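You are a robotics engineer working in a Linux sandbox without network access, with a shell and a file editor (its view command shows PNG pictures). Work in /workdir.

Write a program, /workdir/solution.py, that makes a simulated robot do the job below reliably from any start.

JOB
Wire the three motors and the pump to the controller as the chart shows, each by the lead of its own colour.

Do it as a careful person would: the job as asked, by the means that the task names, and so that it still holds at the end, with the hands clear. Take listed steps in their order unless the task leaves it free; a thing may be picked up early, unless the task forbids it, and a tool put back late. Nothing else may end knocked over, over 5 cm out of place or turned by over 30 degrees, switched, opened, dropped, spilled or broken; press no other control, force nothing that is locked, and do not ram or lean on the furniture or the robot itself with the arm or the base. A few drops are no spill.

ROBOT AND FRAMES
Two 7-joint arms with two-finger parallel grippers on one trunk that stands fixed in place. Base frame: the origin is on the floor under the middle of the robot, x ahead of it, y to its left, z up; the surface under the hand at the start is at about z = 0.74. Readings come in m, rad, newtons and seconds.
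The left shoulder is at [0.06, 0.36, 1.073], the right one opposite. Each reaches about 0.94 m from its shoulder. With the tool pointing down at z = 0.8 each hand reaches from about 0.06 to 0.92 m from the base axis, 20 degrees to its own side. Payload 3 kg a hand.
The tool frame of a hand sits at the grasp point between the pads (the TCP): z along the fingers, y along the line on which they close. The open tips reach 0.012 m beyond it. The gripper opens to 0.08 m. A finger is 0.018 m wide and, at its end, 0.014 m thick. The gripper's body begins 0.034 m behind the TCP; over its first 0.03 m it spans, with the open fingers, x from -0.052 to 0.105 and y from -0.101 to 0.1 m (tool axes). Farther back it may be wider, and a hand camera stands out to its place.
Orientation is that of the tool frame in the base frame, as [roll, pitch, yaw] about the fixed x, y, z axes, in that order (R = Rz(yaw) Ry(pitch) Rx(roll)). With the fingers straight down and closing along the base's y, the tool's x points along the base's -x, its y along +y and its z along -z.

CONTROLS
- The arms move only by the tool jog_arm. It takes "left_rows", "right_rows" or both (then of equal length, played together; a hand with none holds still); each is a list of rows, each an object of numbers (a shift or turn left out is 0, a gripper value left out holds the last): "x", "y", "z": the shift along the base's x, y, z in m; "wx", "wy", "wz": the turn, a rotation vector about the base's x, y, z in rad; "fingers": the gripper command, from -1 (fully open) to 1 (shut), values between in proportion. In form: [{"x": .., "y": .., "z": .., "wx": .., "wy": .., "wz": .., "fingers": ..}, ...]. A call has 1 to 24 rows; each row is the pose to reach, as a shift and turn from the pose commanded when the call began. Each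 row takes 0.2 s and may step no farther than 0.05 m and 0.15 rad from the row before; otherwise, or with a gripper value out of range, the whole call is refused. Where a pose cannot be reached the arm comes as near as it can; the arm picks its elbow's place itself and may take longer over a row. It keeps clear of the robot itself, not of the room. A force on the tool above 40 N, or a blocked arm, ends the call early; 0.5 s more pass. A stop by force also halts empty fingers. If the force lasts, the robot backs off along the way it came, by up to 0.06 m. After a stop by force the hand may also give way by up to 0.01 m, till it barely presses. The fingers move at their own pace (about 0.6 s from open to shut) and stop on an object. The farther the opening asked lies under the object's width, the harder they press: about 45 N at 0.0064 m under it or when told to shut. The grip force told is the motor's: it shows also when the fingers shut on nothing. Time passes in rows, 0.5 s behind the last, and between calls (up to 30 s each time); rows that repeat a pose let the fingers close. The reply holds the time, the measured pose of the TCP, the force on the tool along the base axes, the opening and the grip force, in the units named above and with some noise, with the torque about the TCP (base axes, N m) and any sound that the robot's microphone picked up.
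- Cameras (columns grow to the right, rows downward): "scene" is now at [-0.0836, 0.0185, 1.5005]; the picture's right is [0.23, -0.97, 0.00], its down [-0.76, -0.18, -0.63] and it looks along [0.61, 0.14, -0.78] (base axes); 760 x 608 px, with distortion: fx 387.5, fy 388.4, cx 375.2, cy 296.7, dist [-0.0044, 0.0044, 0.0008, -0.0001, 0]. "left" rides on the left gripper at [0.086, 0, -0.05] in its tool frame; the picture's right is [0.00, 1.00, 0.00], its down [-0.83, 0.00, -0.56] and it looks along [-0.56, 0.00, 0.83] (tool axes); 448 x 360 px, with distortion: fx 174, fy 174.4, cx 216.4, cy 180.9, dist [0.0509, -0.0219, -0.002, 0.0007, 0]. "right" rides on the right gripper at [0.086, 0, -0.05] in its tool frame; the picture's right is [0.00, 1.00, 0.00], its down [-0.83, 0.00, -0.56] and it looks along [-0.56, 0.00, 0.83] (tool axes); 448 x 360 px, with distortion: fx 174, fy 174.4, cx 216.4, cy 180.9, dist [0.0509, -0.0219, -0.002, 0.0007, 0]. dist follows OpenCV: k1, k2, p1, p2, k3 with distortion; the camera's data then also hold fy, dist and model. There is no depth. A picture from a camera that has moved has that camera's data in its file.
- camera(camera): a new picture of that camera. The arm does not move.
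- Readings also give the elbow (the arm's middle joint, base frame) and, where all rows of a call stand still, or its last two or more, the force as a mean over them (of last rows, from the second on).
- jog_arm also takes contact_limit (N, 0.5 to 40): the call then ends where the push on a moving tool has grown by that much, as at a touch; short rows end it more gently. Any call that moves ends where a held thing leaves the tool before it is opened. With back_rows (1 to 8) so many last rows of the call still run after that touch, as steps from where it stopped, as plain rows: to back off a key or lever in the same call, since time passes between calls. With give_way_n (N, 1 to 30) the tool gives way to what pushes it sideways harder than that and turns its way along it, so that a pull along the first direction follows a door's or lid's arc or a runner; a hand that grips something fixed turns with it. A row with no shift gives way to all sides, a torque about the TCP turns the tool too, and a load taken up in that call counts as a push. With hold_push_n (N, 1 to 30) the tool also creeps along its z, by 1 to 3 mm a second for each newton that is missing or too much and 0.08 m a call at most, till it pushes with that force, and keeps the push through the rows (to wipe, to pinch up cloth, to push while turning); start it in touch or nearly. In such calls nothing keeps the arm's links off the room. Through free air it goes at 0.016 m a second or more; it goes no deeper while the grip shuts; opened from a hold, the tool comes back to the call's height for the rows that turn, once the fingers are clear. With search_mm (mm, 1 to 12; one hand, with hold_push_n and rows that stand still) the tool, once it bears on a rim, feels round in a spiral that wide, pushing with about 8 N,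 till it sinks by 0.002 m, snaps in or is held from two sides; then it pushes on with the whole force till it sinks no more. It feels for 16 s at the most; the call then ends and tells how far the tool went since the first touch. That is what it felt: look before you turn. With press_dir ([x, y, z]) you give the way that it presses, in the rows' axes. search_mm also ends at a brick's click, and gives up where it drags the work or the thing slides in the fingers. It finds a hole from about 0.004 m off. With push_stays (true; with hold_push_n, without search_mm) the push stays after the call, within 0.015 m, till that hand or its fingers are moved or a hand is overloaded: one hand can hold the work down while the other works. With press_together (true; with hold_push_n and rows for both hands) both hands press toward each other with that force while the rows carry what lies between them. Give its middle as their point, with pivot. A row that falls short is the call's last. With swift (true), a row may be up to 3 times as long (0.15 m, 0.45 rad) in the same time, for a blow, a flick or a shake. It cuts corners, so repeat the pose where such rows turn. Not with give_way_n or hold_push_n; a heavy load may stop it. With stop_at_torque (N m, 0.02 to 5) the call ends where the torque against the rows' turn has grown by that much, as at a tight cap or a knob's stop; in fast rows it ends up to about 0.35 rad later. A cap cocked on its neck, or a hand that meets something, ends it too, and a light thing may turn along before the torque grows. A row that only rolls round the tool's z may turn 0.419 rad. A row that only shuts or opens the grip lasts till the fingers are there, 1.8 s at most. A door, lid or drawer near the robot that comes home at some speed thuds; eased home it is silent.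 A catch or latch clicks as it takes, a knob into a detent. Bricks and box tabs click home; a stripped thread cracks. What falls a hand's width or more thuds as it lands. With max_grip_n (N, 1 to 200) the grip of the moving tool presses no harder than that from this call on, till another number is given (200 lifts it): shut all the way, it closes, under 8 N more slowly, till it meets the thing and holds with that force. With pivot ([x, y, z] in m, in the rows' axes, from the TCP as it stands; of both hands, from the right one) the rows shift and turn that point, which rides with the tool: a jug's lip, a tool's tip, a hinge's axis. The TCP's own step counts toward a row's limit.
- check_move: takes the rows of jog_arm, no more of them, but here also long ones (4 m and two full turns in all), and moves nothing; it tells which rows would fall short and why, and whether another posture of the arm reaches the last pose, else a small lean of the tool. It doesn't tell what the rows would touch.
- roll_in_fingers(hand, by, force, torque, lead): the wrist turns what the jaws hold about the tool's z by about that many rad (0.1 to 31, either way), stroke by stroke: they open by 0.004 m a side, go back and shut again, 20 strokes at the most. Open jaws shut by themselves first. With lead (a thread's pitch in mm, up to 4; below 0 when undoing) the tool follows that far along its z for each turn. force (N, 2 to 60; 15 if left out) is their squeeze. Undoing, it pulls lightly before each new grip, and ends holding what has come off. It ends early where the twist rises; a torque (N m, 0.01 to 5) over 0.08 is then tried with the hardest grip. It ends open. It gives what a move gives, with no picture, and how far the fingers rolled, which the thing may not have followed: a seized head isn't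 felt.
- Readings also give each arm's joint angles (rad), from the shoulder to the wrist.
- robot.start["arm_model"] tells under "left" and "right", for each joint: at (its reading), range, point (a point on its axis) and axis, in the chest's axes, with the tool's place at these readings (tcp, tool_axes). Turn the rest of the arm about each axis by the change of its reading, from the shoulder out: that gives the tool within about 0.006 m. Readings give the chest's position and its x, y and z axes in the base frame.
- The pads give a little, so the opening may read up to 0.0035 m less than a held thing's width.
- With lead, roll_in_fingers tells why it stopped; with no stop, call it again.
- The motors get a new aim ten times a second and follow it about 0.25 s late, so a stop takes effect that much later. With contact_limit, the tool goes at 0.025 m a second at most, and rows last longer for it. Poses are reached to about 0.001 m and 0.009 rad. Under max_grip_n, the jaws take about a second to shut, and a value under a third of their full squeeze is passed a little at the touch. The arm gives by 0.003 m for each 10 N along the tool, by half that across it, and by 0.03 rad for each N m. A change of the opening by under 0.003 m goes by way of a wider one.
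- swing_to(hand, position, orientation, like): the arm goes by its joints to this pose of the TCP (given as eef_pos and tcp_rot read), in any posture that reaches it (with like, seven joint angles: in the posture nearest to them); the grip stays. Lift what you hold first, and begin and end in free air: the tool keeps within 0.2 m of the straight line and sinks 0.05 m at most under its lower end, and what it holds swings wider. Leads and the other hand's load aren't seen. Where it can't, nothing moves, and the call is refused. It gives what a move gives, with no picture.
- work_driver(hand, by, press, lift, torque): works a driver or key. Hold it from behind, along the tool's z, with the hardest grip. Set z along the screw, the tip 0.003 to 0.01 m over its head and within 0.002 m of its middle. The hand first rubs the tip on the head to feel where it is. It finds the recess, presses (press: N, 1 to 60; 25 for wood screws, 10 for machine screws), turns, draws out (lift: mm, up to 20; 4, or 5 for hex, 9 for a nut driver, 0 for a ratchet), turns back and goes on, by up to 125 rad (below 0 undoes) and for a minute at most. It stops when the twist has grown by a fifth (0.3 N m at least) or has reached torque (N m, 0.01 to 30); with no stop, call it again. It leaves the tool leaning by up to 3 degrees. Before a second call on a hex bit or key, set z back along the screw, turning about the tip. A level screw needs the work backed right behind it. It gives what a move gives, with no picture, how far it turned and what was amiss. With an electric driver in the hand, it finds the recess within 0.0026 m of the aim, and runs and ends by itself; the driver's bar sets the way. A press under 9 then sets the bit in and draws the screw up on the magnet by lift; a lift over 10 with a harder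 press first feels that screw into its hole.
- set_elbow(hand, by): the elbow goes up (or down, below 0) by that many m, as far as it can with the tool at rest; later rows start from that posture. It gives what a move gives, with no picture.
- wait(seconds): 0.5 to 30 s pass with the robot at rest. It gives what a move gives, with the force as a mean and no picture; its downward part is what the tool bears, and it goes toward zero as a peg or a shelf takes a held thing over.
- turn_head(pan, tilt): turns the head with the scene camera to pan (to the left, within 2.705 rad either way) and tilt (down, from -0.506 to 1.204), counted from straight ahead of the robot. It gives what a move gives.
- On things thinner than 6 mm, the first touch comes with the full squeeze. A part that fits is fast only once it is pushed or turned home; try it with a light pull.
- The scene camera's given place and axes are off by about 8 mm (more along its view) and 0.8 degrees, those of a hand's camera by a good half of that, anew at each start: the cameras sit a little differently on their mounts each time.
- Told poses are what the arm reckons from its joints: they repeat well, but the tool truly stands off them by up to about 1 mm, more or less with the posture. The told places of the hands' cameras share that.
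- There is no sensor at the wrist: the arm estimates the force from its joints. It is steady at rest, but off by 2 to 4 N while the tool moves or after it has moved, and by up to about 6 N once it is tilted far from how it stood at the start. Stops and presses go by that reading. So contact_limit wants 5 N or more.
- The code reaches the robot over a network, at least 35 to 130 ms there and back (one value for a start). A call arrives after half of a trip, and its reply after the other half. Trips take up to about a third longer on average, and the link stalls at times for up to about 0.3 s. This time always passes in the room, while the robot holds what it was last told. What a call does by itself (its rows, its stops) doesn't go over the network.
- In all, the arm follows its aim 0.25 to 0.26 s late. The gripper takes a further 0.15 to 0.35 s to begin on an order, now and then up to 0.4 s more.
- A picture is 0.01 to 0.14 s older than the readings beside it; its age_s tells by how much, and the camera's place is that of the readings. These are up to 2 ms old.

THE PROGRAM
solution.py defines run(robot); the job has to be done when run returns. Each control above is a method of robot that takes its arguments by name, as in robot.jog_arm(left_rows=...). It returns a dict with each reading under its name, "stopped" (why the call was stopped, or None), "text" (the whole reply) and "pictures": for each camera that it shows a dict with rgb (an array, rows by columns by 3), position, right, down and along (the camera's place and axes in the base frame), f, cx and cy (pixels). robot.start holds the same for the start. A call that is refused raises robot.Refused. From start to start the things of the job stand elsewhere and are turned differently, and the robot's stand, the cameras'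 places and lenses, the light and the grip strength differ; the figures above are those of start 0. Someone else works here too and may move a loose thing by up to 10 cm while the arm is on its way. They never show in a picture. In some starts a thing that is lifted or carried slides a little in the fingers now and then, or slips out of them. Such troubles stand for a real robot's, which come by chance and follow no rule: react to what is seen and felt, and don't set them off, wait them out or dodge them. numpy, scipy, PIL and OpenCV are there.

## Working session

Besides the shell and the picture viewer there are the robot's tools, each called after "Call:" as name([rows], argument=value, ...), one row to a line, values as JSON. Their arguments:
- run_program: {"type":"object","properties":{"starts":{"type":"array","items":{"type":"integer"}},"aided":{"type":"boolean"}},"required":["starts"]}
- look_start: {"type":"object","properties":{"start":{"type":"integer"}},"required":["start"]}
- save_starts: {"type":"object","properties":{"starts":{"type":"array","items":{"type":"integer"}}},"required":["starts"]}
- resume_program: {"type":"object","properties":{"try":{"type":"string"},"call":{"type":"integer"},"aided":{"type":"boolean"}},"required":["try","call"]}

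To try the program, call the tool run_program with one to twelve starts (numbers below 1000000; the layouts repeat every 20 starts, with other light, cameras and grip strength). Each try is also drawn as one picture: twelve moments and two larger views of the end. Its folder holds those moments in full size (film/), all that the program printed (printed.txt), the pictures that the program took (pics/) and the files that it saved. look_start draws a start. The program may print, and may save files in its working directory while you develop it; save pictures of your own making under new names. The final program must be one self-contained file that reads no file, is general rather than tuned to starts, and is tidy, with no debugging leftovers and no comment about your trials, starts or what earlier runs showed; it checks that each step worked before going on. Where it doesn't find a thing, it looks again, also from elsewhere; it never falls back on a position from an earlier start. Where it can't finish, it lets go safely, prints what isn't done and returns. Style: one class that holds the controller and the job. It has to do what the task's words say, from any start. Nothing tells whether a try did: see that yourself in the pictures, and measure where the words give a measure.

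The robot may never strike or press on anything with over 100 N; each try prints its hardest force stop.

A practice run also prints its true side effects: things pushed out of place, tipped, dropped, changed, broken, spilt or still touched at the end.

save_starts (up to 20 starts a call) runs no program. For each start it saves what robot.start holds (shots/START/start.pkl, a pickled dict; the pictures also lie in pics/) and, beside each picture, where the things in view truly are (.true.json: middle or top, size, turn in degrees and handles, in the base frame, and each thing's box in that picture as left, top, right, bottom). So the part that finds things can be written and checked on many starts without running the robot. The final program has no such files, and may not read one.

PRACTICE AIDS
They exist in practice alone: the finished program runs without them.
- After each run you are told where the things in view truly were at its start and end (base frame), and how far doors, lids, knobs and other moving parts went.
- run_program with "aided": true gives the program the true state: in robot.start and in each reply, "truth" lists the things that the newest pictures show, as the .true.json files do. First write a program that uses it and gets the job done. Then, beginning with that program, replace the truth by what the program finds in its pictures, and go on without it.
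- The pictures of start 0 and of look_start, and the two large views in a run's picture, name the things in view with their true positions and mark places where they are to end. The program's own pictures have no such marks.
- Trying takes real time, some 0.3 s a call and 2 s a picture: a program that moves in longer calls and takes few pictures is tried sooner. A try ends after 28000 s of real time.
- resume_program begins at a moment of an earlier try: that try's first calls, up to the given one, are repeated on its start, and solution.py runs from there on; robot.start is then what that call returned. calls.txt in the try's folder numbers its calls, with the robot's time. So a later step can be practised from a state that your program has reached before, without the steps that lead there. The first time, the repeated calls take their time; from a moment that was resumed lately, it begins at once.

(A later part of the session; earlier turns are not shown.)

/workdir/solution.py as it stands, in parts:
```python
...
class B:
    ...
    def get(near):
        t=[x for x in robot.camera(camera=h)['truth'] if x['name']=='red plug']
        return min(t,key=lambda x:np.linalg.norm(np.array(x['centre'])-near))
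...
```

```bash
mkdir -p /workdir/src; cd /workdir/src; cat > a_vision.py <<'E'
"""Wire the three motors and the pump to the controller, each by the lead of its own colour.

The chart joins every device to the controller socket of the same colour. The program
measures the eight sockets with the hand cameras, calibrating these on the way, and then
takes the plugs one at a time: look, grasp, check the grasp, push home, try with a pull.
A plug that cannot be grasped squarely where it lies is first laid where it can.

A tool pose is the array [x, y, z, yaw, tilt]: at yaw 0 the hand's camera looks along the
base's x, and a positive tilt swings the fingertips ahead. A plug's own x points along its
nose and its y across its width. Lengths are in metres and angles in radians.
"""
import itertools
from types import SimpleNamespace as Record

import cv2
import numpy as np
from scipy.optimize import least_squares
from scipy.spatial.transform import Rotation

COLOURS = ("red", "blue", "yellow", "green")
SIDE = {"left": 1, "right": -1}
UP = np.array([0.0, 0.0, 1.0])

# The parts, as boxes given by their lowest and highest corner.
BODY = np.array([[-0.012, -0.009, -0.007], [0.012, 0.009, 0.007]])
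NOSE = np.array([[0.012, -0.006, -0.003], [0.021, 0.006, 0.003]])
BOOT = np.array([[-0.021, -0.003, -0.003], [-0.012, 0.003, 0.003]])
FRAME = np.array([[0.0, -0.0131, -0.0111], [0.0, 0.0131, 0.0111]])
BENCH_Z = 0.74
SOCKET_HEIGHT = 0.045
WOOD = np.array([1.0, 0.83, 0.60])


# ---------------------------------------------------------------- geometry

def wrapped(angle):
    return (angle + np.pi) % (2 * np.pi) - np.pi


def heading(yaw):
    return np.array([np.cos(yaw), np.sin(yaw), 0.0])


def yaw_of(vector):
    return np.arctan2(vector[1], vector[0])


def turned(yaw, pitch=0.0, roll=0.0):
    return Rotation.from_euler("xyz", [roll, pitch, yaw]).as_matrix()


def tool_axes(pose):
    return turned(pose[3], -pose[4]) * [-1, 1, -1]


def shifted(pose, shift):
    return np.r_[pose[:3] + shift, pose[3:]]


def corners(box):
    return np.array(list(itertools.product(*box.T)))


def in_world(thing, points):
    return thing.centre + points @ thing.axes.T


def in_frame(thing, points):
    return (points - thing.centre) @ thing.axes


def nudged(thing, change):
    """A copy of a thing, shifted and turned by six numbers in its own axes."""
    axes = thing.axes @ Rotation.from_rotvec(change[3:]).as_matrix()
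    return Record(**{**vars(thing), "centre": in_world(thing, change[:3]), "axes": axes})


def box_distance(box, points):
    return np.linalg.norm(points - np.clip(points, box[0], box[1]), axis=-1)


def lattice(box, spacing):
    """Points that fill a box."""
    ticks = [np.linspace(a, b, int(np.ceil((b - a) / spacing)) + 1) for a, b in np.transpose(box)]
    return np.stack(np.meshgrid(*ticks, indexing="ij"), -1).reshape(-1, 3)


# ---------------------------------------------------------------- pictures

def project(view, points):
    seen = in_frame(view, points)
    depth = np.maximum(seen[..., 2], 1e-3)
    x, y = np.clip(seen[..., 0] / depth, -5, 5), np.clip(seen[..., 1] / depth, -5, 5)
    r2 = np.minimum(x * x + y * y, 3.0)
    k1, k2, p1, p2, k3 = view.dist
    gain = 1 + r2 * (k1 + r2 * (k2 + r2 * k3))
    bent = np.stack([x * gain + 2 * p1 * x * y + p2 * (r2 + 2 * x * x),
                     y * gain + 2 * p2 * x * y + p1 * (r2 + 2 * y * y)], -1)
    return bent * np.diag(view.matrix)[:2] + view.matrix[:2, 2]


def ray(view, pixel):
    flat = cv2.undistortPoints(np.array([[pixel]], float), view.matrix, view.dist).ravel()
    return view.axes @ np.r_[flat, 1.0]


def sample(image, pixels):
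    """The image's values at a two-dimensional array of pixels; 0 outside it."""
    return cv2.remap(image, pixels.astype(np.float32), None, cv2.INTER_LINEAR)


def ramp(value, zero, one):
    return np.clip((value - zero) / (one - zero), 0, 1)


def wood_colour(rgb):
    """The colour of the bench in a picture."""
    hue, sat, value = cv2.split(cv2.cvtColor(rgb, cv2.COLOR_RGB2HSV))
    wooden = (hue > 20) & (hue < 50) & (sat > 0.27) & (sat < 0.6) & (value > 0.25)
    return np.median(rgb[wooden], axis=0) if wooden.sum() > 500 else 0.55 * WOOD


def colour_layers(rgb):
    """How much each pixel looks like a lead, the bench, a pale nose or a dark part."""
    hue, sat, value = cv2.split(cv2.cvtColor(cv2.GaussianBlur(rgb, (0, 0), 0.7), cv2.COLOR_RGB2HSV))
    value = value / float(wood_colour(rgb)[0])

    def near(middle, span):
        return ramp(np.abs((hue - middle + 180) % 360 - 180), span + 4, span - 4)

    vivid = ramp(sat * value, 0.07, 0.15)
    layers = {"red": np.minimum(near(357, 18), ramp(sat, 0.38, 0.52)),
              "blue": np.minimum(near(222, 28), ramp(sat, 0.28, 0.44)),
              "green": np.minimum(near(132, 45), ramp(sat, 0.26, 0.42)),
              "yellow": np.minimum(near(47, 12), ramp(sat * hue / 60, 0.36, 0.48))}
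    layers = {colour: np.minimum(layer, vivid) for colour, layer in layers.items()}
    plain = 1 - np.max(list(layers.values()), axis=0)
    layers["pale"] = ramp(sat, 0.33, 0.18) * ramp(value, 0.45, 0.7)
    layers["dark"] = ramp(value, 0.7, 0.45) * plain
    layers["wood"] = near(35, 16) * ramp(sat, 0.15, 0.25) * ramp(value, 0.3, 0.42) * plain
    layers["seen"] = np.ones_like(plain)
    return layers


def outline_hits(view, thing, box, reach):
    """Points on a box's outline, its normals there, and where the picture has that edge."""
    local = corners(box)
    pixels = project(view, in_world(thing, local))
    hull = cv2.convexHull(pixels.astype(np.float32), returnPoints=False).ravel()
    points, normals = [], []
    for a, b in zip(hull, np.roll(hull, -1)):
        edge = pixels[b] - pixels[a]
        length = max(np.linalg.norm(edge), 1e-6)
        normal = np.array([edge[1], -edge[0]]) / length
        normal *= np.sign(normal @ (pixels[a] - pixels.mean(0)))
        for share in np.linspace(0.12, 0.88, int(np.clip(length / 2, 2, 12))):
            points.append(local[a] + share * (local[b] - local[a]))
            normals.append(normal)
    points, normals = np.array(points), np.array(normals)
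    start = project(view, in_world(thing, points))

    def across(image, steps):
        return sample(image, start[:, None] + steps[..., None] * normals[:, None])

    steps = np.arange(-reach, reach + 0.01, 0.25)
    inside = across(view.layers[thing.colour], steps[None]) > 0.5
    gaps = np.where(inside[:, :-1] & ~inside[:, 1:], np.abs(steps[:-1]), np.inf)
    rough = steps[gaps.argmin(1)] + 0.125
    window = rough[:, None] + np.linspace(-2, 2, 17)
    profile = across(view.rgb, window)
    outer = profile[:, -3:].mean(1, keepdims=True)
    contrast = profile[:, :3].mean(1, keepdims=True) - outer
    filled = ((profile - outer) * contrast).sum(2) / ((contrast ** 2).sum(2) + 1e-6)
    hits = start + (rough + 4.25 * (np.clip(filled, 0, 1).mean(1) - 0.5))[:, None] * normals
    found = np.isfinite(gaps.min(1)) & (across(view.layers["seen"], window).min(1) > 0.99)
    return Record(points=points[found], normals=normals[found], pixels=hits[found], tried=len(found))


def edge_misses(view, thing, hits):
    return ((project(view, in_world(thing, hits.points)) - hits.pixels) * hits.normals).sum(1)


def tempered(misses, scale):
    """Residuals in which outliers count for little."""
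    return np.sign(misses) * np.sqrt(np.log1p((misses / scale) ** 2))


def fit_plug(views, plug, freedom, reaches=(4, 2.5, 1.5)):
    """Move a plug until its outline fits the views; `fit` is the share of it that does."""
    change, freedom = np.zeros(6), np.array(freedom)
    rounded = BODY - 0.00015 * np.sign(BODY)

    def misses(change, all_hits):
        moved = nudged(plug, change * freedom)
        return np.concatenate([edge_misses(view, moved, hits) for view, hits in zip(views, all_hits)])

    for reach in reaches:
        all_hits = [outline_hits(view, nudged(plug, change * freedom), rounded, reach) for view in views]
        change = least_squares(lambda x: np.r_[tempered(misses(x, all_hits), reach / 2), x], change).x
    fitted = nudged(plug, change * freedom)
    fitted.fit = (np.abs(misses(change, all_hits)) < 0.9).sum() / sum(hits.tried for hits in all_hits)
    return fitted


def plug_stencil(axes, sight, size):
    """Weights on the lead, pale and dark layers that a plug leaves in a millimetre plan."""
    def shadow(box):
        points = corners(box) @ axes.T
        flat = (points - np.outer(points[:, 2] / sight[2], sight))[:, 1::-1] * 1000 + size // 2
        image = np.zeros((size, size), np.uint8)
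        return cv2.fillConvexPoly(image, cv2.convexHull(np.int32(np.round(flat * 8))), 1, shift=3) > 0

    body, nose, boot = shadow(BODY - 0.0004 * np.sign(BODY)), shadow(NOSE), shadow(BOOT)
    if axes[:, 0] @ sight < 0:
        body, boot = body & ~nose, boot & ~body
    else:
        body, nose = body & ~boot, nose & ~body
    rim = (cv2.dilate(np.uint8(body), np.ones((7, 7), np.uint8)) > 0) & ~body
    return np.dstack([body / body.sum() - 0.5 * rim / rim.sum(),
                      0.5 * (nose - 0.5 * boot) / max(nose.sum(), 50),
                      0.3 * (boot - 0.2 * nose) / max(boot.sum(), 30)]).astype(np.float32)


def match_plug(view, colour, near, span):
    """The lying plug that best explains the picture within span millimetres of a point."""
    size = 65
    ticks = np.arange(-(size // 2) - span, size // 2 + span + 1) / 1000
    grid = near + np.stack(np.meshgrid(ticks, ticks, [0.0], indexing="ij"), -1)[:, :, 0]
    plan = sample(np.dstack([view.layers[name] for name in (colour, "pale", "dark")]), project(view, grid))
    best = None
    for yaw in np.radians(np.arange(0, 360, 10)):
        scores = cv2.matchTemplate(plan, plug_stencil(turned(yaw), near - view.centre, size), cv2.TM_CCORR)
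        _, score, _, (column, row) = cv2.minMaxLoc(scores)
        if best is None or score > best.score:
            centre = grid[row + size // 2, column + size // 2]
            best = Record(colour=colour, centre=centre, axes=turned(yaw), score=score)
    return best


def frame_blobs(view):
    """Coloured patches of a socket's size on a dark face."""
    blobs = []
    for colour in COLOURS:
        mask = np.uint8(view.layers[colour] > 0.5)
        for contour in cv2.findContours(mask, cv2.RETR_EXTERNAL, cv2.CHAIN_APPROX_NONE)[0]:
            if len(contour) < 12:
                continue
            patch = cv2.fillConvexPoly(np.zeros_like(mask), cv2.convexHull(contour), 1)
            rim = cv2.dilate(patch, np.ones((7, 7), np.uint8)) > cv2.dilate(patch, np.ones((3, 3), np.uint8))
            pixel = np.argwhere(patch).mean(0)[::-1]
            sight = ray(view, pixel)
            if view.layers["dark"][rim].mean() < 0.7 or sight[2] > -0.05:
                continue
            centre = view.centre + sight * (BENCH_Z + SOCKET_HEIGHT - view.centre[2]) / sight[2]
            outline = cv2.convexHull(np.float32(project(view, centre + corners(FRAME))))
            shared = cv2.intersectConvexConvex(outline, np.float32(cv2.convexHull(contour)))[0]
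            if shared > 0.35 * max(cv2.contourArea(outline), patch.sum()):
                blobs.append(Record(colour=colour, centre=centre, pixel=pixel))
    return blobs


def adjust(views, sockets):
    """Solve for a camera's error on its mount and for the sockets' places together."""
    freedom = np.r_[[0.003] * 3, [0.006] * 3, [0.03] * 3 * len(sockets)]

    def state(x):
        x = x * freedom
        return ([nudged(view, x[:6]) for view in views],
                [nudged(socket, np.r_[shift, 0, 0, 0]) for socket, shift in zip(sockets, x[6:].reshape(-1, 3))])

    def blob_residuals(x, pairs):
        cameras, frames = state(x)
        misses = [project(cameras[i], frames[j].centre) - pixel for i, j, pixel in pairs]
        return np.r_[6 * tempered(np.ravel(misses), 4.0), x]

    def edge_residuals(x, pairs):
        cameras, frames = state(x)
        misses = [tempered(edge_misses(cameras[i], frames[j], hits), 0.6) for i, j, hits in pairs]
        return np.concatenate(misses + [x])

    pairs = [(i, j, blob.pixel) for i, view in enumerate(views) for blob in frame_blobs(view)
             for j, socket in enumerate(sockets)
             if blob.colour == socket.colour and np.linalg.norm(blob.centre - socket.centre) < 0.08]
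    x = least_squares(blob_residuals, np.zeros(len(freedom)), args=(pairs,)).x
    for reach in (3, 1.5):
        cameras, frames = state(x)
        pairs = [(i, j, outline_hits(camera, frame, FRAME, reach)) for i, camera in enumerate(cameras)
                 for j, frame in enumerate(frames) if np.linalg.norm(frame.centre - camera.centre) < 0.33]
        pairs = [(i, j, hits) for i, j, hits in pairs if len(hits.points) > 0.6 * hits.tried]
        x = least_squares(edge_residuals, x, args=(pairs,), max_nfev=15).x
    sightings = [sum(j == index for _, j, _ in pairs) for index in range(len(sockets))]
    return (x * freedom)[:6], [frame.centre for frame in state(x)[1]], sightings


E
cat > b_control.py <<'E'
# ---------------------------------------------------------------- the hand

PALM = np.vstack([lattice([[-0.021, -0.102, -0.034], [0.021, 0.102, -0.034]], 0.009),
                  lattice([[-0.032, -0.104, -0.064], [0.032, 0.104, -0.064]], 0.07),
                  lattice([[-0.052, -0.016, -0.064], [-0.021, 0.016, -0.034]], 0.011),
                  lattice([[0.077, -0.012, -0.056], [0.095, 0.012, -0.044]], 0.007),
                  lattice([[0.105, -0.012, -0.059], [0.105, 0.012, -0.059]], 0.007)])
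FINGERTIP = lattice([[-0.009, 0.0, -0.004], [0.009, 0.015, 0.012]], 0.004)


def fingertips(opening):
    one = FINGERTIP + [0, opening / 2, 0]
    return np.vstack([one, one * [1, -1, 1]])


def tip_depth(tilt):
    """How far the fingertips reach below the TCP."""
    return 0.012 * np.cos(tilt) + 0.009 * abs(np.sin(tilt))


def shoulder(hand):
    return np.array([0.06, 0.36 * SIDE[hand], 1.073])


def spare_reach(hand, pose):
    """How much farther the arm could comfortably stretch at a pose."""
    along = tool_axes(pose)[:, 2]
    span = pose[:3] - 0.207 * along - shoulder(hand)
    across = np.linalg.norm(span - (span @ along) * along) - 0.088
    return 0.695 - np.hypot(across, span @ along)


def wrist_yaw(hand, point, yaw):
    """The same direction as yaw within the wrist's range, or None."""
    middle = yaw_of(point - shoulder(hand)) - 0.785 * SIDE[hand]
    turn = wrapped(yaw - middle)
    return middle + turn if abs(turn) < 2.85 else None


def within_reach(hand, pose):
    """The pose, drawn toward the shoulder as far as need be."""
    while spare_reach(hand, pose) < 0:
        pose = shifted(pose, 0.005 * heading(yaw_of(shoulder(hand) - pose[:3])))
    return pose


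class Wiring:
    """The arms' controller and the wiring job."""

    def __init__(self, robot):
        self.robot = robot
        self.reply = robot.start
        self.pose = {hand: np.zeros(5) for hand in SIDE}
        self.axes = {}
        for hand in SIDE:
            self.adopt_measured(hand)
        self.mount = {camera: np.zeros(6) for camera in robot.start["pictures"]}
        self.balance = {}
        self.sounds = []
        self.stand = None
        self.sockets = []
        self.active = None
        self.intent = None
        self.setbacks = dict.fromkeys(COLOURS, 0)

    # ------------------------------------------------------------ control

    def tool(self, hand):
        """The measured tool frame."""
        return Record(centre=np.array(self.reply[hand + "_eef_pos"]),
                      axes=Rotation.from_euler("xyz", self.reply[hand + "_tcp_rot"]).as_matrix())

    def opening(self, hand):
        return self.reply[hand + "_opening"]

    def adopt_measured(self, hand):
        tool = self.tool(hand)
        ahead, yaw = -tool.axes[:, 0], self.pose[hand][3]
        self.pose[hand] = np.r_[tool.centre, yaw + wrapped(yaw_of(ahead) - yaw), np.arcsin(ahead[2])]
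        self.axes[hand] = tool.axes

    def jog(self, hand, poses, opening=None, **options):
        """Play poses as the rows of one call; true if nothing stopped it."""
        rows = []
        for pose in poses:
            turn = Rotation.from_matrix(tool_axes(pose) @ self.axes[hand].T).as_rotvec()
            values = np.r_[pose[:3] - self.pose[hand][:3], turn].tolist()
            rows.append(dict(zip(("x", "y", "z", "wx", "wy", "wz"), values)))
            if opening is not None:
                rows[-1]["fingers"] = float(np.clip(1 - opening / 0.04, -1, 1))
        self.reply = self.robot.jog_arm(**{hand + "_rows": rows}, **options)
        self.sounds += [line for line in self.reply["text"].splitlines() if line.startswith("heard")]
        if self.reply["stopped"] or "hold_push_n" in options:
            self.adopt_measured(hand)
        else:
            self.pose[hand], self.axes[hand] = np.array(poses[-1]), tool_axes(poses[-1])
        return not self.reply["stopped"]

    def move(self, hand, *waypoints, speed=0.2, **options):
        """Go through the waypoints in straight lines; true if nothing stopped the arm."""
        poses = [self.pose[hand]]
        for goal in waypoints:
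            change = goal - poses[-1]
            rows = max(np.linalg.norm(change[:3]) / (0.2 * speed), np.linalg.norm(change[3:]) / 0.12, 1)
            poses += list(np.linspace(poses[-1], goal, int(np.ceil(rows)) + 1)[1:])
        return all(self.jog(hand, poses[first:first + 22], **options) for first in range(1, len(poses), 22))

    def glide(self, hand, *waypoints, **options):
        """A move through free air, after which the book-kept pose is trued up."""
        arrived = self.move(hand, *waypoints, **options)
        self.pose[hand][:3] += 0.5 * (self.tool(hand).centre - self.pose[hand][:3])
        return arrived

    def travel(self, hand, goal, **options):
        """Go to a pose by a way that keeps above the leads and the devices."""
        start = self.pose[hand]
        way = [np.r_[pose[:2], max(pose[2], BENCH_Z + 0.085), pose[3:]] for pose in (start, goal)]
        return self.glide(hand, *way, goal, **options)

    def rise(self, hand, height, **options):
        return self.glide(hand, shifted(self.pose[hand], height * UP), speed=0.06, **options)

    def grip(self, hand, opening, force=200):
        return self.jog(hand, [self.pose[hand]], opening, max_grip_n=force)

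    def park(self, hand):
        self.travel(hand, np.array([0.36, 0.48 * SIDE[hand], BENCH_Z + 0.27, 0, 0]))

    def use(self, hand):
        """Give the bench to one hand."""
        if self.active != hand:
            self.park("left" if hand == "right" else "right")
            self.active = hand

    def heard(self, sound):
        return any(sound in line for line in self.sounds)

    def look(self, camera):
        picture = self.robot.camera(camera=camera)["pictures"][camera]
        rgb = picture["rgb"].astype(np.float32) / 255
        if camera not in self.balance:
            gains = WOOD / wood_colour(rgb)
            self.balance[camera] = np.float32(gains / gains[1])
        rgb *= self.balance[camera]
        axes = np.transpose([picture["right"], picture["down"], picture["along"]])
        matrix = np.array([[picture["f"], 0, picture["cx"]],
                           [0, picture.get("fy", picture["f"]), picture["cy"]], [0, 0, 1.0]])
        view = Record(rgb=rgb, layers=colour_layers(rgb), matrix=matrix,
                      dist=np.array(picture.get("dist", np.zeros(5)), float),
                      centre=np.array(picture["position"], float), axes=Rotation.from_matrix(axes).as_matrix())
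        return nudged(view, self.mount[camera])

    def look_from(self, hand, pose):
        self.travel(hand, within_reach(hand, pose), opening=0.08)
        return self.look(hand)

    # ------------------------------------------------------------ the sockets

    def at_stand(self, gap, left, height, yaw=0.0, tilt=0.0):
        """A tool pose by its gap to the sockets' faces, its place along them and its height."""
        point = in_world(self.stand, np.array([-gap, left, height]))
        return np.r_[point, yaw + yaw_of(self.stand.axes[:, 0]), tilt]

    def set_stand(self):
        """Lay the stand's frame on the bench under the sockets, with x leading into them."""
        centres = np.array([socket.centre for socket in self.sockets])
        slope = np.polyfit(centres[:, 1], centres[:, 0], 1)[0]
        self.stand = Record(centre=centres.mean(0) - SOCKET_HEIGHT * UP, axes=turned(-np.arctan(slope)))
        for socket in self.sockets:
            socket.axes = self.stand.axes

    @staticmethod
    def socket_row(blobs):
        """Two sockets of each colour among the blobs that stand in one row, from right to left."""
        centres = np.array([blob.centre for blob in blobs])
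        row = []
        for a, b in itertools.combinations(centres, 2):
            if abs(a[1] - b[1]) > max(0.2, 2 * abs(a[0] - b[0])):
                off = np.abs((centres - a) @ heading(yaw_of(b - a) + np.pi / 2))
                row = max(row, [blob for blob, miss in zip(blobs, off) if miss < 0.03], key=len)
        sockets = []
        for colour in COLOURS:
            rest = np.array([blob.centre for blob in row if blob.colour == colour])
            for _ in range(2):
                if not len(rest):
                    return []
                apart = np.abs(rest[:, 1, None] - rest[:, 1])
                apart = apart[(apart < 0.025).sum(1).argmax()]
                sockets.append(Record(colour=colour, centre=np.median(rest[apart < 0.025], axis=0),
                                      places={}, filled=False))
                rest = rest[apart > 0.06]
        return sorted(sockets, key=lambda socket: socket.centre[1])

    def find_stand(self):
        blobs = []
        for x, y, height in ((0.47, 0.16, 0.17), (0.53, 0.24, 0.15), (0.42, 0.05, 0.15), (0.55, 0.05, 0.2)):
            for hand, side in SIDE.items():
                self.use(hand)
                blobs += frame_blobs(self.look_from(hand, np.array([x, side * y, BENCH_Z + height, 0, 0.45])))
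            self.sockets = self.socket_row(blobs)
            if self.sockets:
                self.set_stand()
                return True
        return False

    def measure_sockets(self, hand):
        """Calibrate a hand's camera and measure the sockets that this hand can serve."""
        self.use(hand)
        side = SIDE[hand]
        ordered = self.sockets[::side]
        outer = np.mean([in_frame(self.stand, socket.centre)[1] for socket in ordered[6:]])
        views = []
        for aside in (0.0, 0.03, -0.03):
            for gap, left, height, yaw, tilt in (
                    (0.10, outer, 0.13, 0, 0.1), (0.08, outer, 0.09, -0.3 * side, 0.45),
                    (0.09, 0.07 * side, 0.12, -0.8 * side, 0.25), (0.08, 0, 0.085, 0, 0.5),
                    (0.07, 0, 0.13, 0, -0.1), (0.09, -0.04 * side, 0.12, 0.8 * side, 0.25)):
                views.append(self.look_from(hand, self.at_stand(gap, left + aside, height, yaw, tilt)))
            mount, centres, sightings = adjust(views, ordered)
            if min(sightings[2:]) >= 2:
                self.mount[hand] = mount
                for socket, centre in zip(ordered[2:], centres[2:]):
                    socket.places[hand] = centre
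                return True
        return False

    def survey_stand(self):
        for _ in range(2):
            self.mount = dict.fromkeys(self.mount, np.zeros(6))
            if self.find_stand() and all(self.measure_sockets(hand) for hand in ("right", "left")):
                for socket in self.sockets:
                    socket.centre = np.mean(list(socket.places.values()), axis=0)
                self.set_stand()
                return True
        return False

E
cat > x_survey.py <<'E'

def run(robot):
    import pickle,time
    np.set_printoptions(precision=4,suppress=True,linewidth=200)
    w=Wiring(robot); t0=time.process_time()
    ok=w.survey_stand(); print('ok',ok,time.process_time()-t0)
    if ok:
        print('stand',w.stand.centre,np.degrees(yaw_of(w.stand.axes[:,0])))
        for h in SIDE:
            print(h,w.mount[h]*1e3); print(' '.join(s.colour[0]+str((in_frame(w.stand,s.places[h])*1e3).round(1)) for s in w.sockets if h in s.places))
        out=[]
        cam=robot.camera; last={}
        class P:
            def __getattr__(s,k): return getattr(robot,k)
            def camera(s,**k):
                r=cam(**k); last.update(r); return r
        w.robot=P()
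        def keep(tag,h,v): out.append((tag,h,last['pictures'][h],last['truth']))
        for h in ('left','right'):
            w.use(h)
            for y in (.12,-.12): keep('over',h,w.look_from(h,w.at_stand(.11,y*SIDE[h],.17,0,-.3)))
            T=[t for t in out[-1][3] if 'plug' in t['name'] and t['name'][0] in ('ry' if h=='left' else 'bg')]
            for t in T[1:3]:
                yaw=wrist_yaw(h,np.array(t['centre']),np.radians(t['yaw']+90))
                keep('nadir',h,w.look_from(h,np.r_[t['centre']+.05*heading(yaw)+.085*UP,yaw,-.15]))
                w.glide(h,np.r_[t['centre']+.055*UP,yaw,0],opening=.03); keep('hover',h,w.look(h))
        pickle.dump(dict(views=out,mount=w.mount,balance=w.balance,stand=w.stand,sockets=w.sockets),open('data.pkl','wb'))
    print(' '*2500)
E
cat a_vision.py b_control.py x_survey.py > ../solution.py; cd ..; python3 -c "import solution"
```

```text
(no output)
```

Call:
run_program(starts=[6,7,11,12,15,19], aided=true)

```text
start 6: the program ran to its end; ended at 169 s after 121 calls; force stops 0; side effects: none; picture: runs/008_start6/film.png
truly, at the start (base frame, m): red lead middle [0.547, 0.169, 0.742]; red plug middle [0.547, 0.026, 0.747], turned -171.0 degrees; red plug middle [0.591, 0.033, 0.747], turned -171.0 degrees; blue lead middle [0.733, -0.224, 0.742]; blue plug middle [0.679, -0.092, 0.747], turned 13.0 degrees; blue plug middle [0.722, -0.081, 0.747], turned 13.0 degrees; yellow lead middle [0.737, 0.311, 0.742]; yellow plug middle [0.69, 0.176, 0.747], turned 170.0 degrees; yellow plug middle [0.733, 0.168, 0.747], turned 170.0 degrees; green lead middle [0.579, -0.172, 0.742]; green plug middle [0.59, -0.029, 0.747], turned -13.0 degrees; green plug middle [0.633, -0.039, 0.747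], turned -13.0 degrees
truly, at the end (base frame, m): red lead middle [0.547, 0.169, 0.742]; red plug middle [0.547, 0.026, 0.747], turned -171.0 degrees; red plug middle [0.591, 0.033, 0.747], turned -171.0 degrees; blue lead middle [0.733, -0.224, 0.742]; blue plug middle [0.679, -0.092, 0.747], turned 13.0 degrees; blue plug middle [0.722, -0.081, 0.747], turned 13.0 degrees; yellow lead middle [0.737, 0.311, 0.742]; yellow plug middle [0.69, 0.176, 0.747], turned 170.0 degrees; yellow plug middle [0.733, 0.168, 0.747], turned 170.0 degrees; green lead middle [0.579, -0.172, 0.742]; green plug middle [0.59, -0.029, 0.747], turned -13.0 degrees; green plug middle [0.633, -0.039, 0.747], turned -13.0 degrees; wiring chart middle [1.03, -0.106, 0.873], turned -85.0 degrees

start 7: the program ran to its end; ended at 119 s after 84 calls; force stops 0; side effects: none; picture: runs/008_start7/film.png
truly, at the start (base frame, m): red lead middle [0.563, 0.371, 0.744]; red plug middle [0.482, 0.251, 0.747], turned 155.0 degrees; red plug middle [0.522, 0.236, 0.748], turned 150.0 degrees; blue lead middle [0.533, -0.137, 0.742]; blue plug middle [0.564, 0.006, 0.747], turned -34.0 degrees; blue plug middle [0.601, -0.018, 0.747], turned -34.0 degrees; yellow lead middle [0.529, 0.237, 0.742]; yellow plug middle [0.547, 0.095, 0.747], turned -164.0 degrees; yellow plug middle [0.589, 0.107, 0.747], turned -164.0 degrees; green lead middle [0.443, -0.223, 0.742]; green plug middle [0.468, -0.082, 0.747], turned -19.0 degrees; green plug middle [0.509, -0.096, 0.747], turned -19.0 degrees
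truly, at the end (base frame, m): red lead middle [0.563, 0.371, 0.744]; red plug middle [0.482, 0.251, 0.747], turned 155.0 degrees; red plug middle [0.522, 0.236, 0.748], turned 150.0 degrees; blue lead middle [0.533, -0.137, 0.742]; blue plug middle [0.564, 0.006, 0.747], turned -34.0 degrees; blue plug middle [0.601, -0.018, 0.747], turned -34.0 degrees; yellow lead middle [0.529, 0.237, 0.742]; yellow plug middle [0.547, 0.095, 0.747], turned -164.0 degrees; yellow plug middle [0.589, 0.107, 0.747], turned -164.0 degrees; green lead middle [0.443, -0.223, 0.742]; green plug middle [0.468, -0.082, 0.747], turned -19.0 degrees; green plug middle [0.509, -0.096, 0.747], turned -19.0 degrees; wiring chart middle [0.987, -0.033, 0.873], turned -76.0 degrees

start 11: the program ran to its end; ended at 119 s after 84 calls; force stops 0; side effects: none; picture: runs/008_start11/film.png
truly, at the start (base frame, m): red lead middle [0.368, 0.267, 0.742]; red plug middle [0.36, 0.124, 0.747], turned -174.0 degrees; red plug middle [0.404, 0.129, 0.747], turned -174.0 degrees; blue lead middle [0.419, -0.137, 0.742]; blue plug middle [0.457, 0.001, 0.747], turned -24.0 degrees; blue plug middle [0.497, -0.017, 0.747], turned -24.0 degrees; yellow lead middle [0.432, 0.352, 0.742]; yellow plug middle [0.474, 0.215, 0.747], turned -154.0 degrees; yellow plug middle [0.513, 0.234, 0.747], turned -154.0 degrees; green lead middle [0.471, -0.07, 0.747]; green plug middle [0.451, 0.069, 0.747], turned -4.0 degrees; green plug middle [0.495, 0.065, 0.747], turned -4.0 degrees; wiring chart middle [0.911, 0.096, 0.873], turned -94.0 degrees
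truly, at the end (base frame, m): red lead middle [0.368, 0.267, 0.742]; red plug middle [0.36, 0.124, 0.747], turned -174.0 degrees; red plug middle [0.404, 0.129, 0.747], turned -174.0 degrees; blue lead middle [0.419, -0.137, 0.742]; blue plug middle [0.457, 0.001, 0.747], turned -24.0 degrees; blue plug middle [0.497, -0.017, 0.747], turned -24.0 degrees; yellow lead middle [0.432, 0.352, 0.742]; yellow plug middle [0.474, 0.215, 0.747], turned -154.0 degrees; yellow plug middle [0.513, 0.234, 0.747], turned -154.0 degrees; green lead middle [0.471, -0.07, 0.747]; green plug middle [0.451, 0.069, 0.747], turned -4.0 degrees; green plug middle [0.495, 0.065, 0.747], turned -4.0 degrees; wiring chart middle [0.911, 0.096, 0.873], turned -94.0 degrees

start 12: the program ran to its end; ended at 74 s after 56 calls; force stops 0; side effects: none; picture: runs/008_start12/film.png
truly, at the start (base frame, m): red lead middle [0.317, 0.286, 0.742]; red plug middle [0.369, 0.153, 0.747], turned -150.0 degrees; red plug middle [0.407, 0.175, 0.747], turned -150.0 degrees; blue lead middle [0.412, -0.198, 0.742]; blue plug middle [0.459, -0.063, 0.747], turned -28.0 degrees; blue plug middle [0.498, -0.084, 0.747], turned -28.0 degrees; yellow lead middle [0.445, 0.206, 0.742]; yellow plug middle [0.438, 0.063, 0.747], turned -174.0 degrees; yellow plug middle [0.482, 0.068, 0.747], turned -174.0 degrees; green lead middle [0.384, -0.124, 0.743]; green plug middle [0.416, -0.002, 0.747], turned 3.0 degrees; green plug middle [0.46, 0.001, 0.747], turned 3.0 degrees; wiring chart middle [0.9, -0.055, 0.873], turned -74.0 degrees
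truly, at the end (base frame, m): red lead middle [0.317, 0.286, 0.742]; red plug middle [0.369, 0.153, 0.747], turned -150.0 degrees; red plug middle [0.407, 0.175, 0.747], turned -150.0 degrees; blue lead middle [0.412, -0.198, 0.742]; blue plug middle [0.459, -0.063, 0.747], turned -28.0 degrees; blue plug middle [0.498, -0.084, 0.747], turned -28.0 degrees; yellow lead middle [0.445, 0.206, 0.742]; yellow plug middle [0.438, 0.063, 0.747], turned -174.0 degrees; yellow plug middle [0.482, 0.068, 0.747], turned -174.0 degrees; green lead middle [0.384, -0.124, 0.743]; green plug middle [0.416, -0.002, 0.747], turned 3.0 degrees; green plug middle [0.46, 0.001, 0.747], turned 3.0 degrees

start 15: the program ran to its end; ended at 116 s after 84 calls; force stops 0; side effects: none; picture: runs/008_start15/film.png
truly, at the start (base frame, m): red lead middle [0.5, 0.264, 0.743]; red plug middle [0.472, 0.129, 0.747], turned -173.0 degrees; red plug middle [0.519, 0.118, 0.747], turned 178.0 degrees; blue lead middle [0.566, -0.084, 0.742]; blue plug middle [0.596, 0.057, 0.747], turned -15.0 degrees; blue plug middle [0.635, 0.038, 0.747], turned -18.0 degrees; yellow lead middle [0.466, 0.324, 0.744]; yellow plug middle [0.537, 0.205, 0.749], turned -139.0 degrees; yellow plug middle [0.574, 0.223, 0.747], turned -144.0 degrees; green lead middle [0.501, -0.153, 0.743]; green plug middle [0.491, -0.01, 0.747], turned 1.0 degrees; green plug middle [0.513, -0.013, 0.747], turned 2.0 degrees; wiring chart middle [0.947, 0.058, 0.873], turned -100.0 degrees
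truly, at the end (base frame, m): red lead middle [0.5, 0.264, 0.743]; red plug middle [0.472, 0.129, 0.747], turned -173.0 degrees; red plug middle [0.519, 0.118, 0.747], turned 178.0 degrees; blue lead middle [0.566, -0.084, 0.742]; blue plug middle [0.596, 0.057, 0.747], turned -15.0 degrees; blue plug middle [0.635, 0.038, 0.747], turned -18.0 degrees; yellow lead middle [0.466, 0.324, 0.744]; yellow plug middle [0.537, 0.205, 0.749], turned -139.0 degrees; yellow plug middle [0.574, 0.223, 0.747], turned -144.0 degrees; green lead middle [0.501, -0.153, 0.743]; green plug middle [0.491, -0.01, 0.747], turned 1.0 degrees; green plug middle [0.513, -0.013, 0.747], turned 2.0 degrees; wiring chart middle [0.947, 0.058, 0.873], turned -100.0 degrees

start 19: the program ran to its end; ended at 124 s after 84 calls; force stops 0; side effects: none; picture: runs/008_start19/film.png
truly, at the start (base frame, m): red lead middle [0.522, 0.223, 0.742]; red plug middle [0.454, 0.097, 0.747], turned 160.0 degrees; red plug middle [0.496, 0.082, 0.747], turned 160.0 degrees; blue lead middle [0.624, -0.187, 0.742]; blue plug middle [0.57, -0.061, 0.747], turned 27.0 degrees; blue plug middle [0.609, -0.041, 0.747], turned 27.0 degrees; yellow lead middle [0.661, 0.158, 0.769]; yellow plug middle [0.586, 0.044, 0.747], turned 160.0 degrees; yellow plug middle [0.628, 0.029, 0.747], turned 160.0 degrees; green lead middle [0.415, -0.124, 0.742]; green plug middle [0.439, 0.017, 0.747], turned -19.0 degrees; green plug middle [0.481, 0.003, 0.747], turned -19.0 degrees
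truly, at the end (base frame, m): red lead middle [0.522, 0.223, 0.742]; red plug middle [0.454, 0.097, 0.747], turned 160.0 degrees; red plug middle [0.496, 0.082, 0.747], turned 160.0 degrees; blue lead middle [0.624, -0.187, 0.742]; blue plug middle [0.57, -0.061, 0.747], turned 27.0 degrees; blue plug middle [0.609, -0.041, 0.747], turned 27.0 degrees; yellow lead middle [0.661, 0.158, 0.769]; yellow plug middle [0.586, 0.044, 0.747], turned 160.0 degrees; yellow plug middle [0.628, 0.029, 0.747], turned 160.0 degrees; green lead middle [0.415, -0.124, 0.742]; green plug middle [0.439, 0.017, 0.747], turned -19.0 degrees; green plug middle [0.481, 0.003, 0.747], turned -19.0 degrees; wiring chart middle [1.025, -0.021, 0.873], turned -92.0 degrees
```

```bash
cd /workdir; for r in runs/008*; do echo $r; cut -c1-200 $r/printed.txt | grep -v '^ *$'; done
```

```text
runs/008_start11
ok False 14.967507859
runs/008_start12
ok True 3.099270666
stand [0.5786 0.0098 0.7404] 0.008294077109402399
left [-0.3248 -0.7713 -4.809  -3.0135  0.7392  4.1566]
b[  1.5 -52.3  43.9] g[  1.5 -16.4  44. ] r[-0.1 19.5 44.8] y[ 2.  55.1 43.8] b[  2.4 180.4  43.8] r[ -2.8 289.7  46.4]
right [ -0.3586  -2.6176  -3.1562  -8.6896   3.8724 -12.5119]
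g[  -0.8 -289.8   45.4] y[  -0.9 -181.2   45.5] b[  0.3 -54.6  45.1] g[  0.1 -18.8  45.2] r[-1.1 16.6 45.8] y[ 0.1 52.6 45.3]
runs/008_start15
ok False 16.356008441
runs/008_start19
ok False 16.836516173000003
runs/008_start6
ok False 25.194737162
runs/008_start7
ok False 15.034801028999999
```

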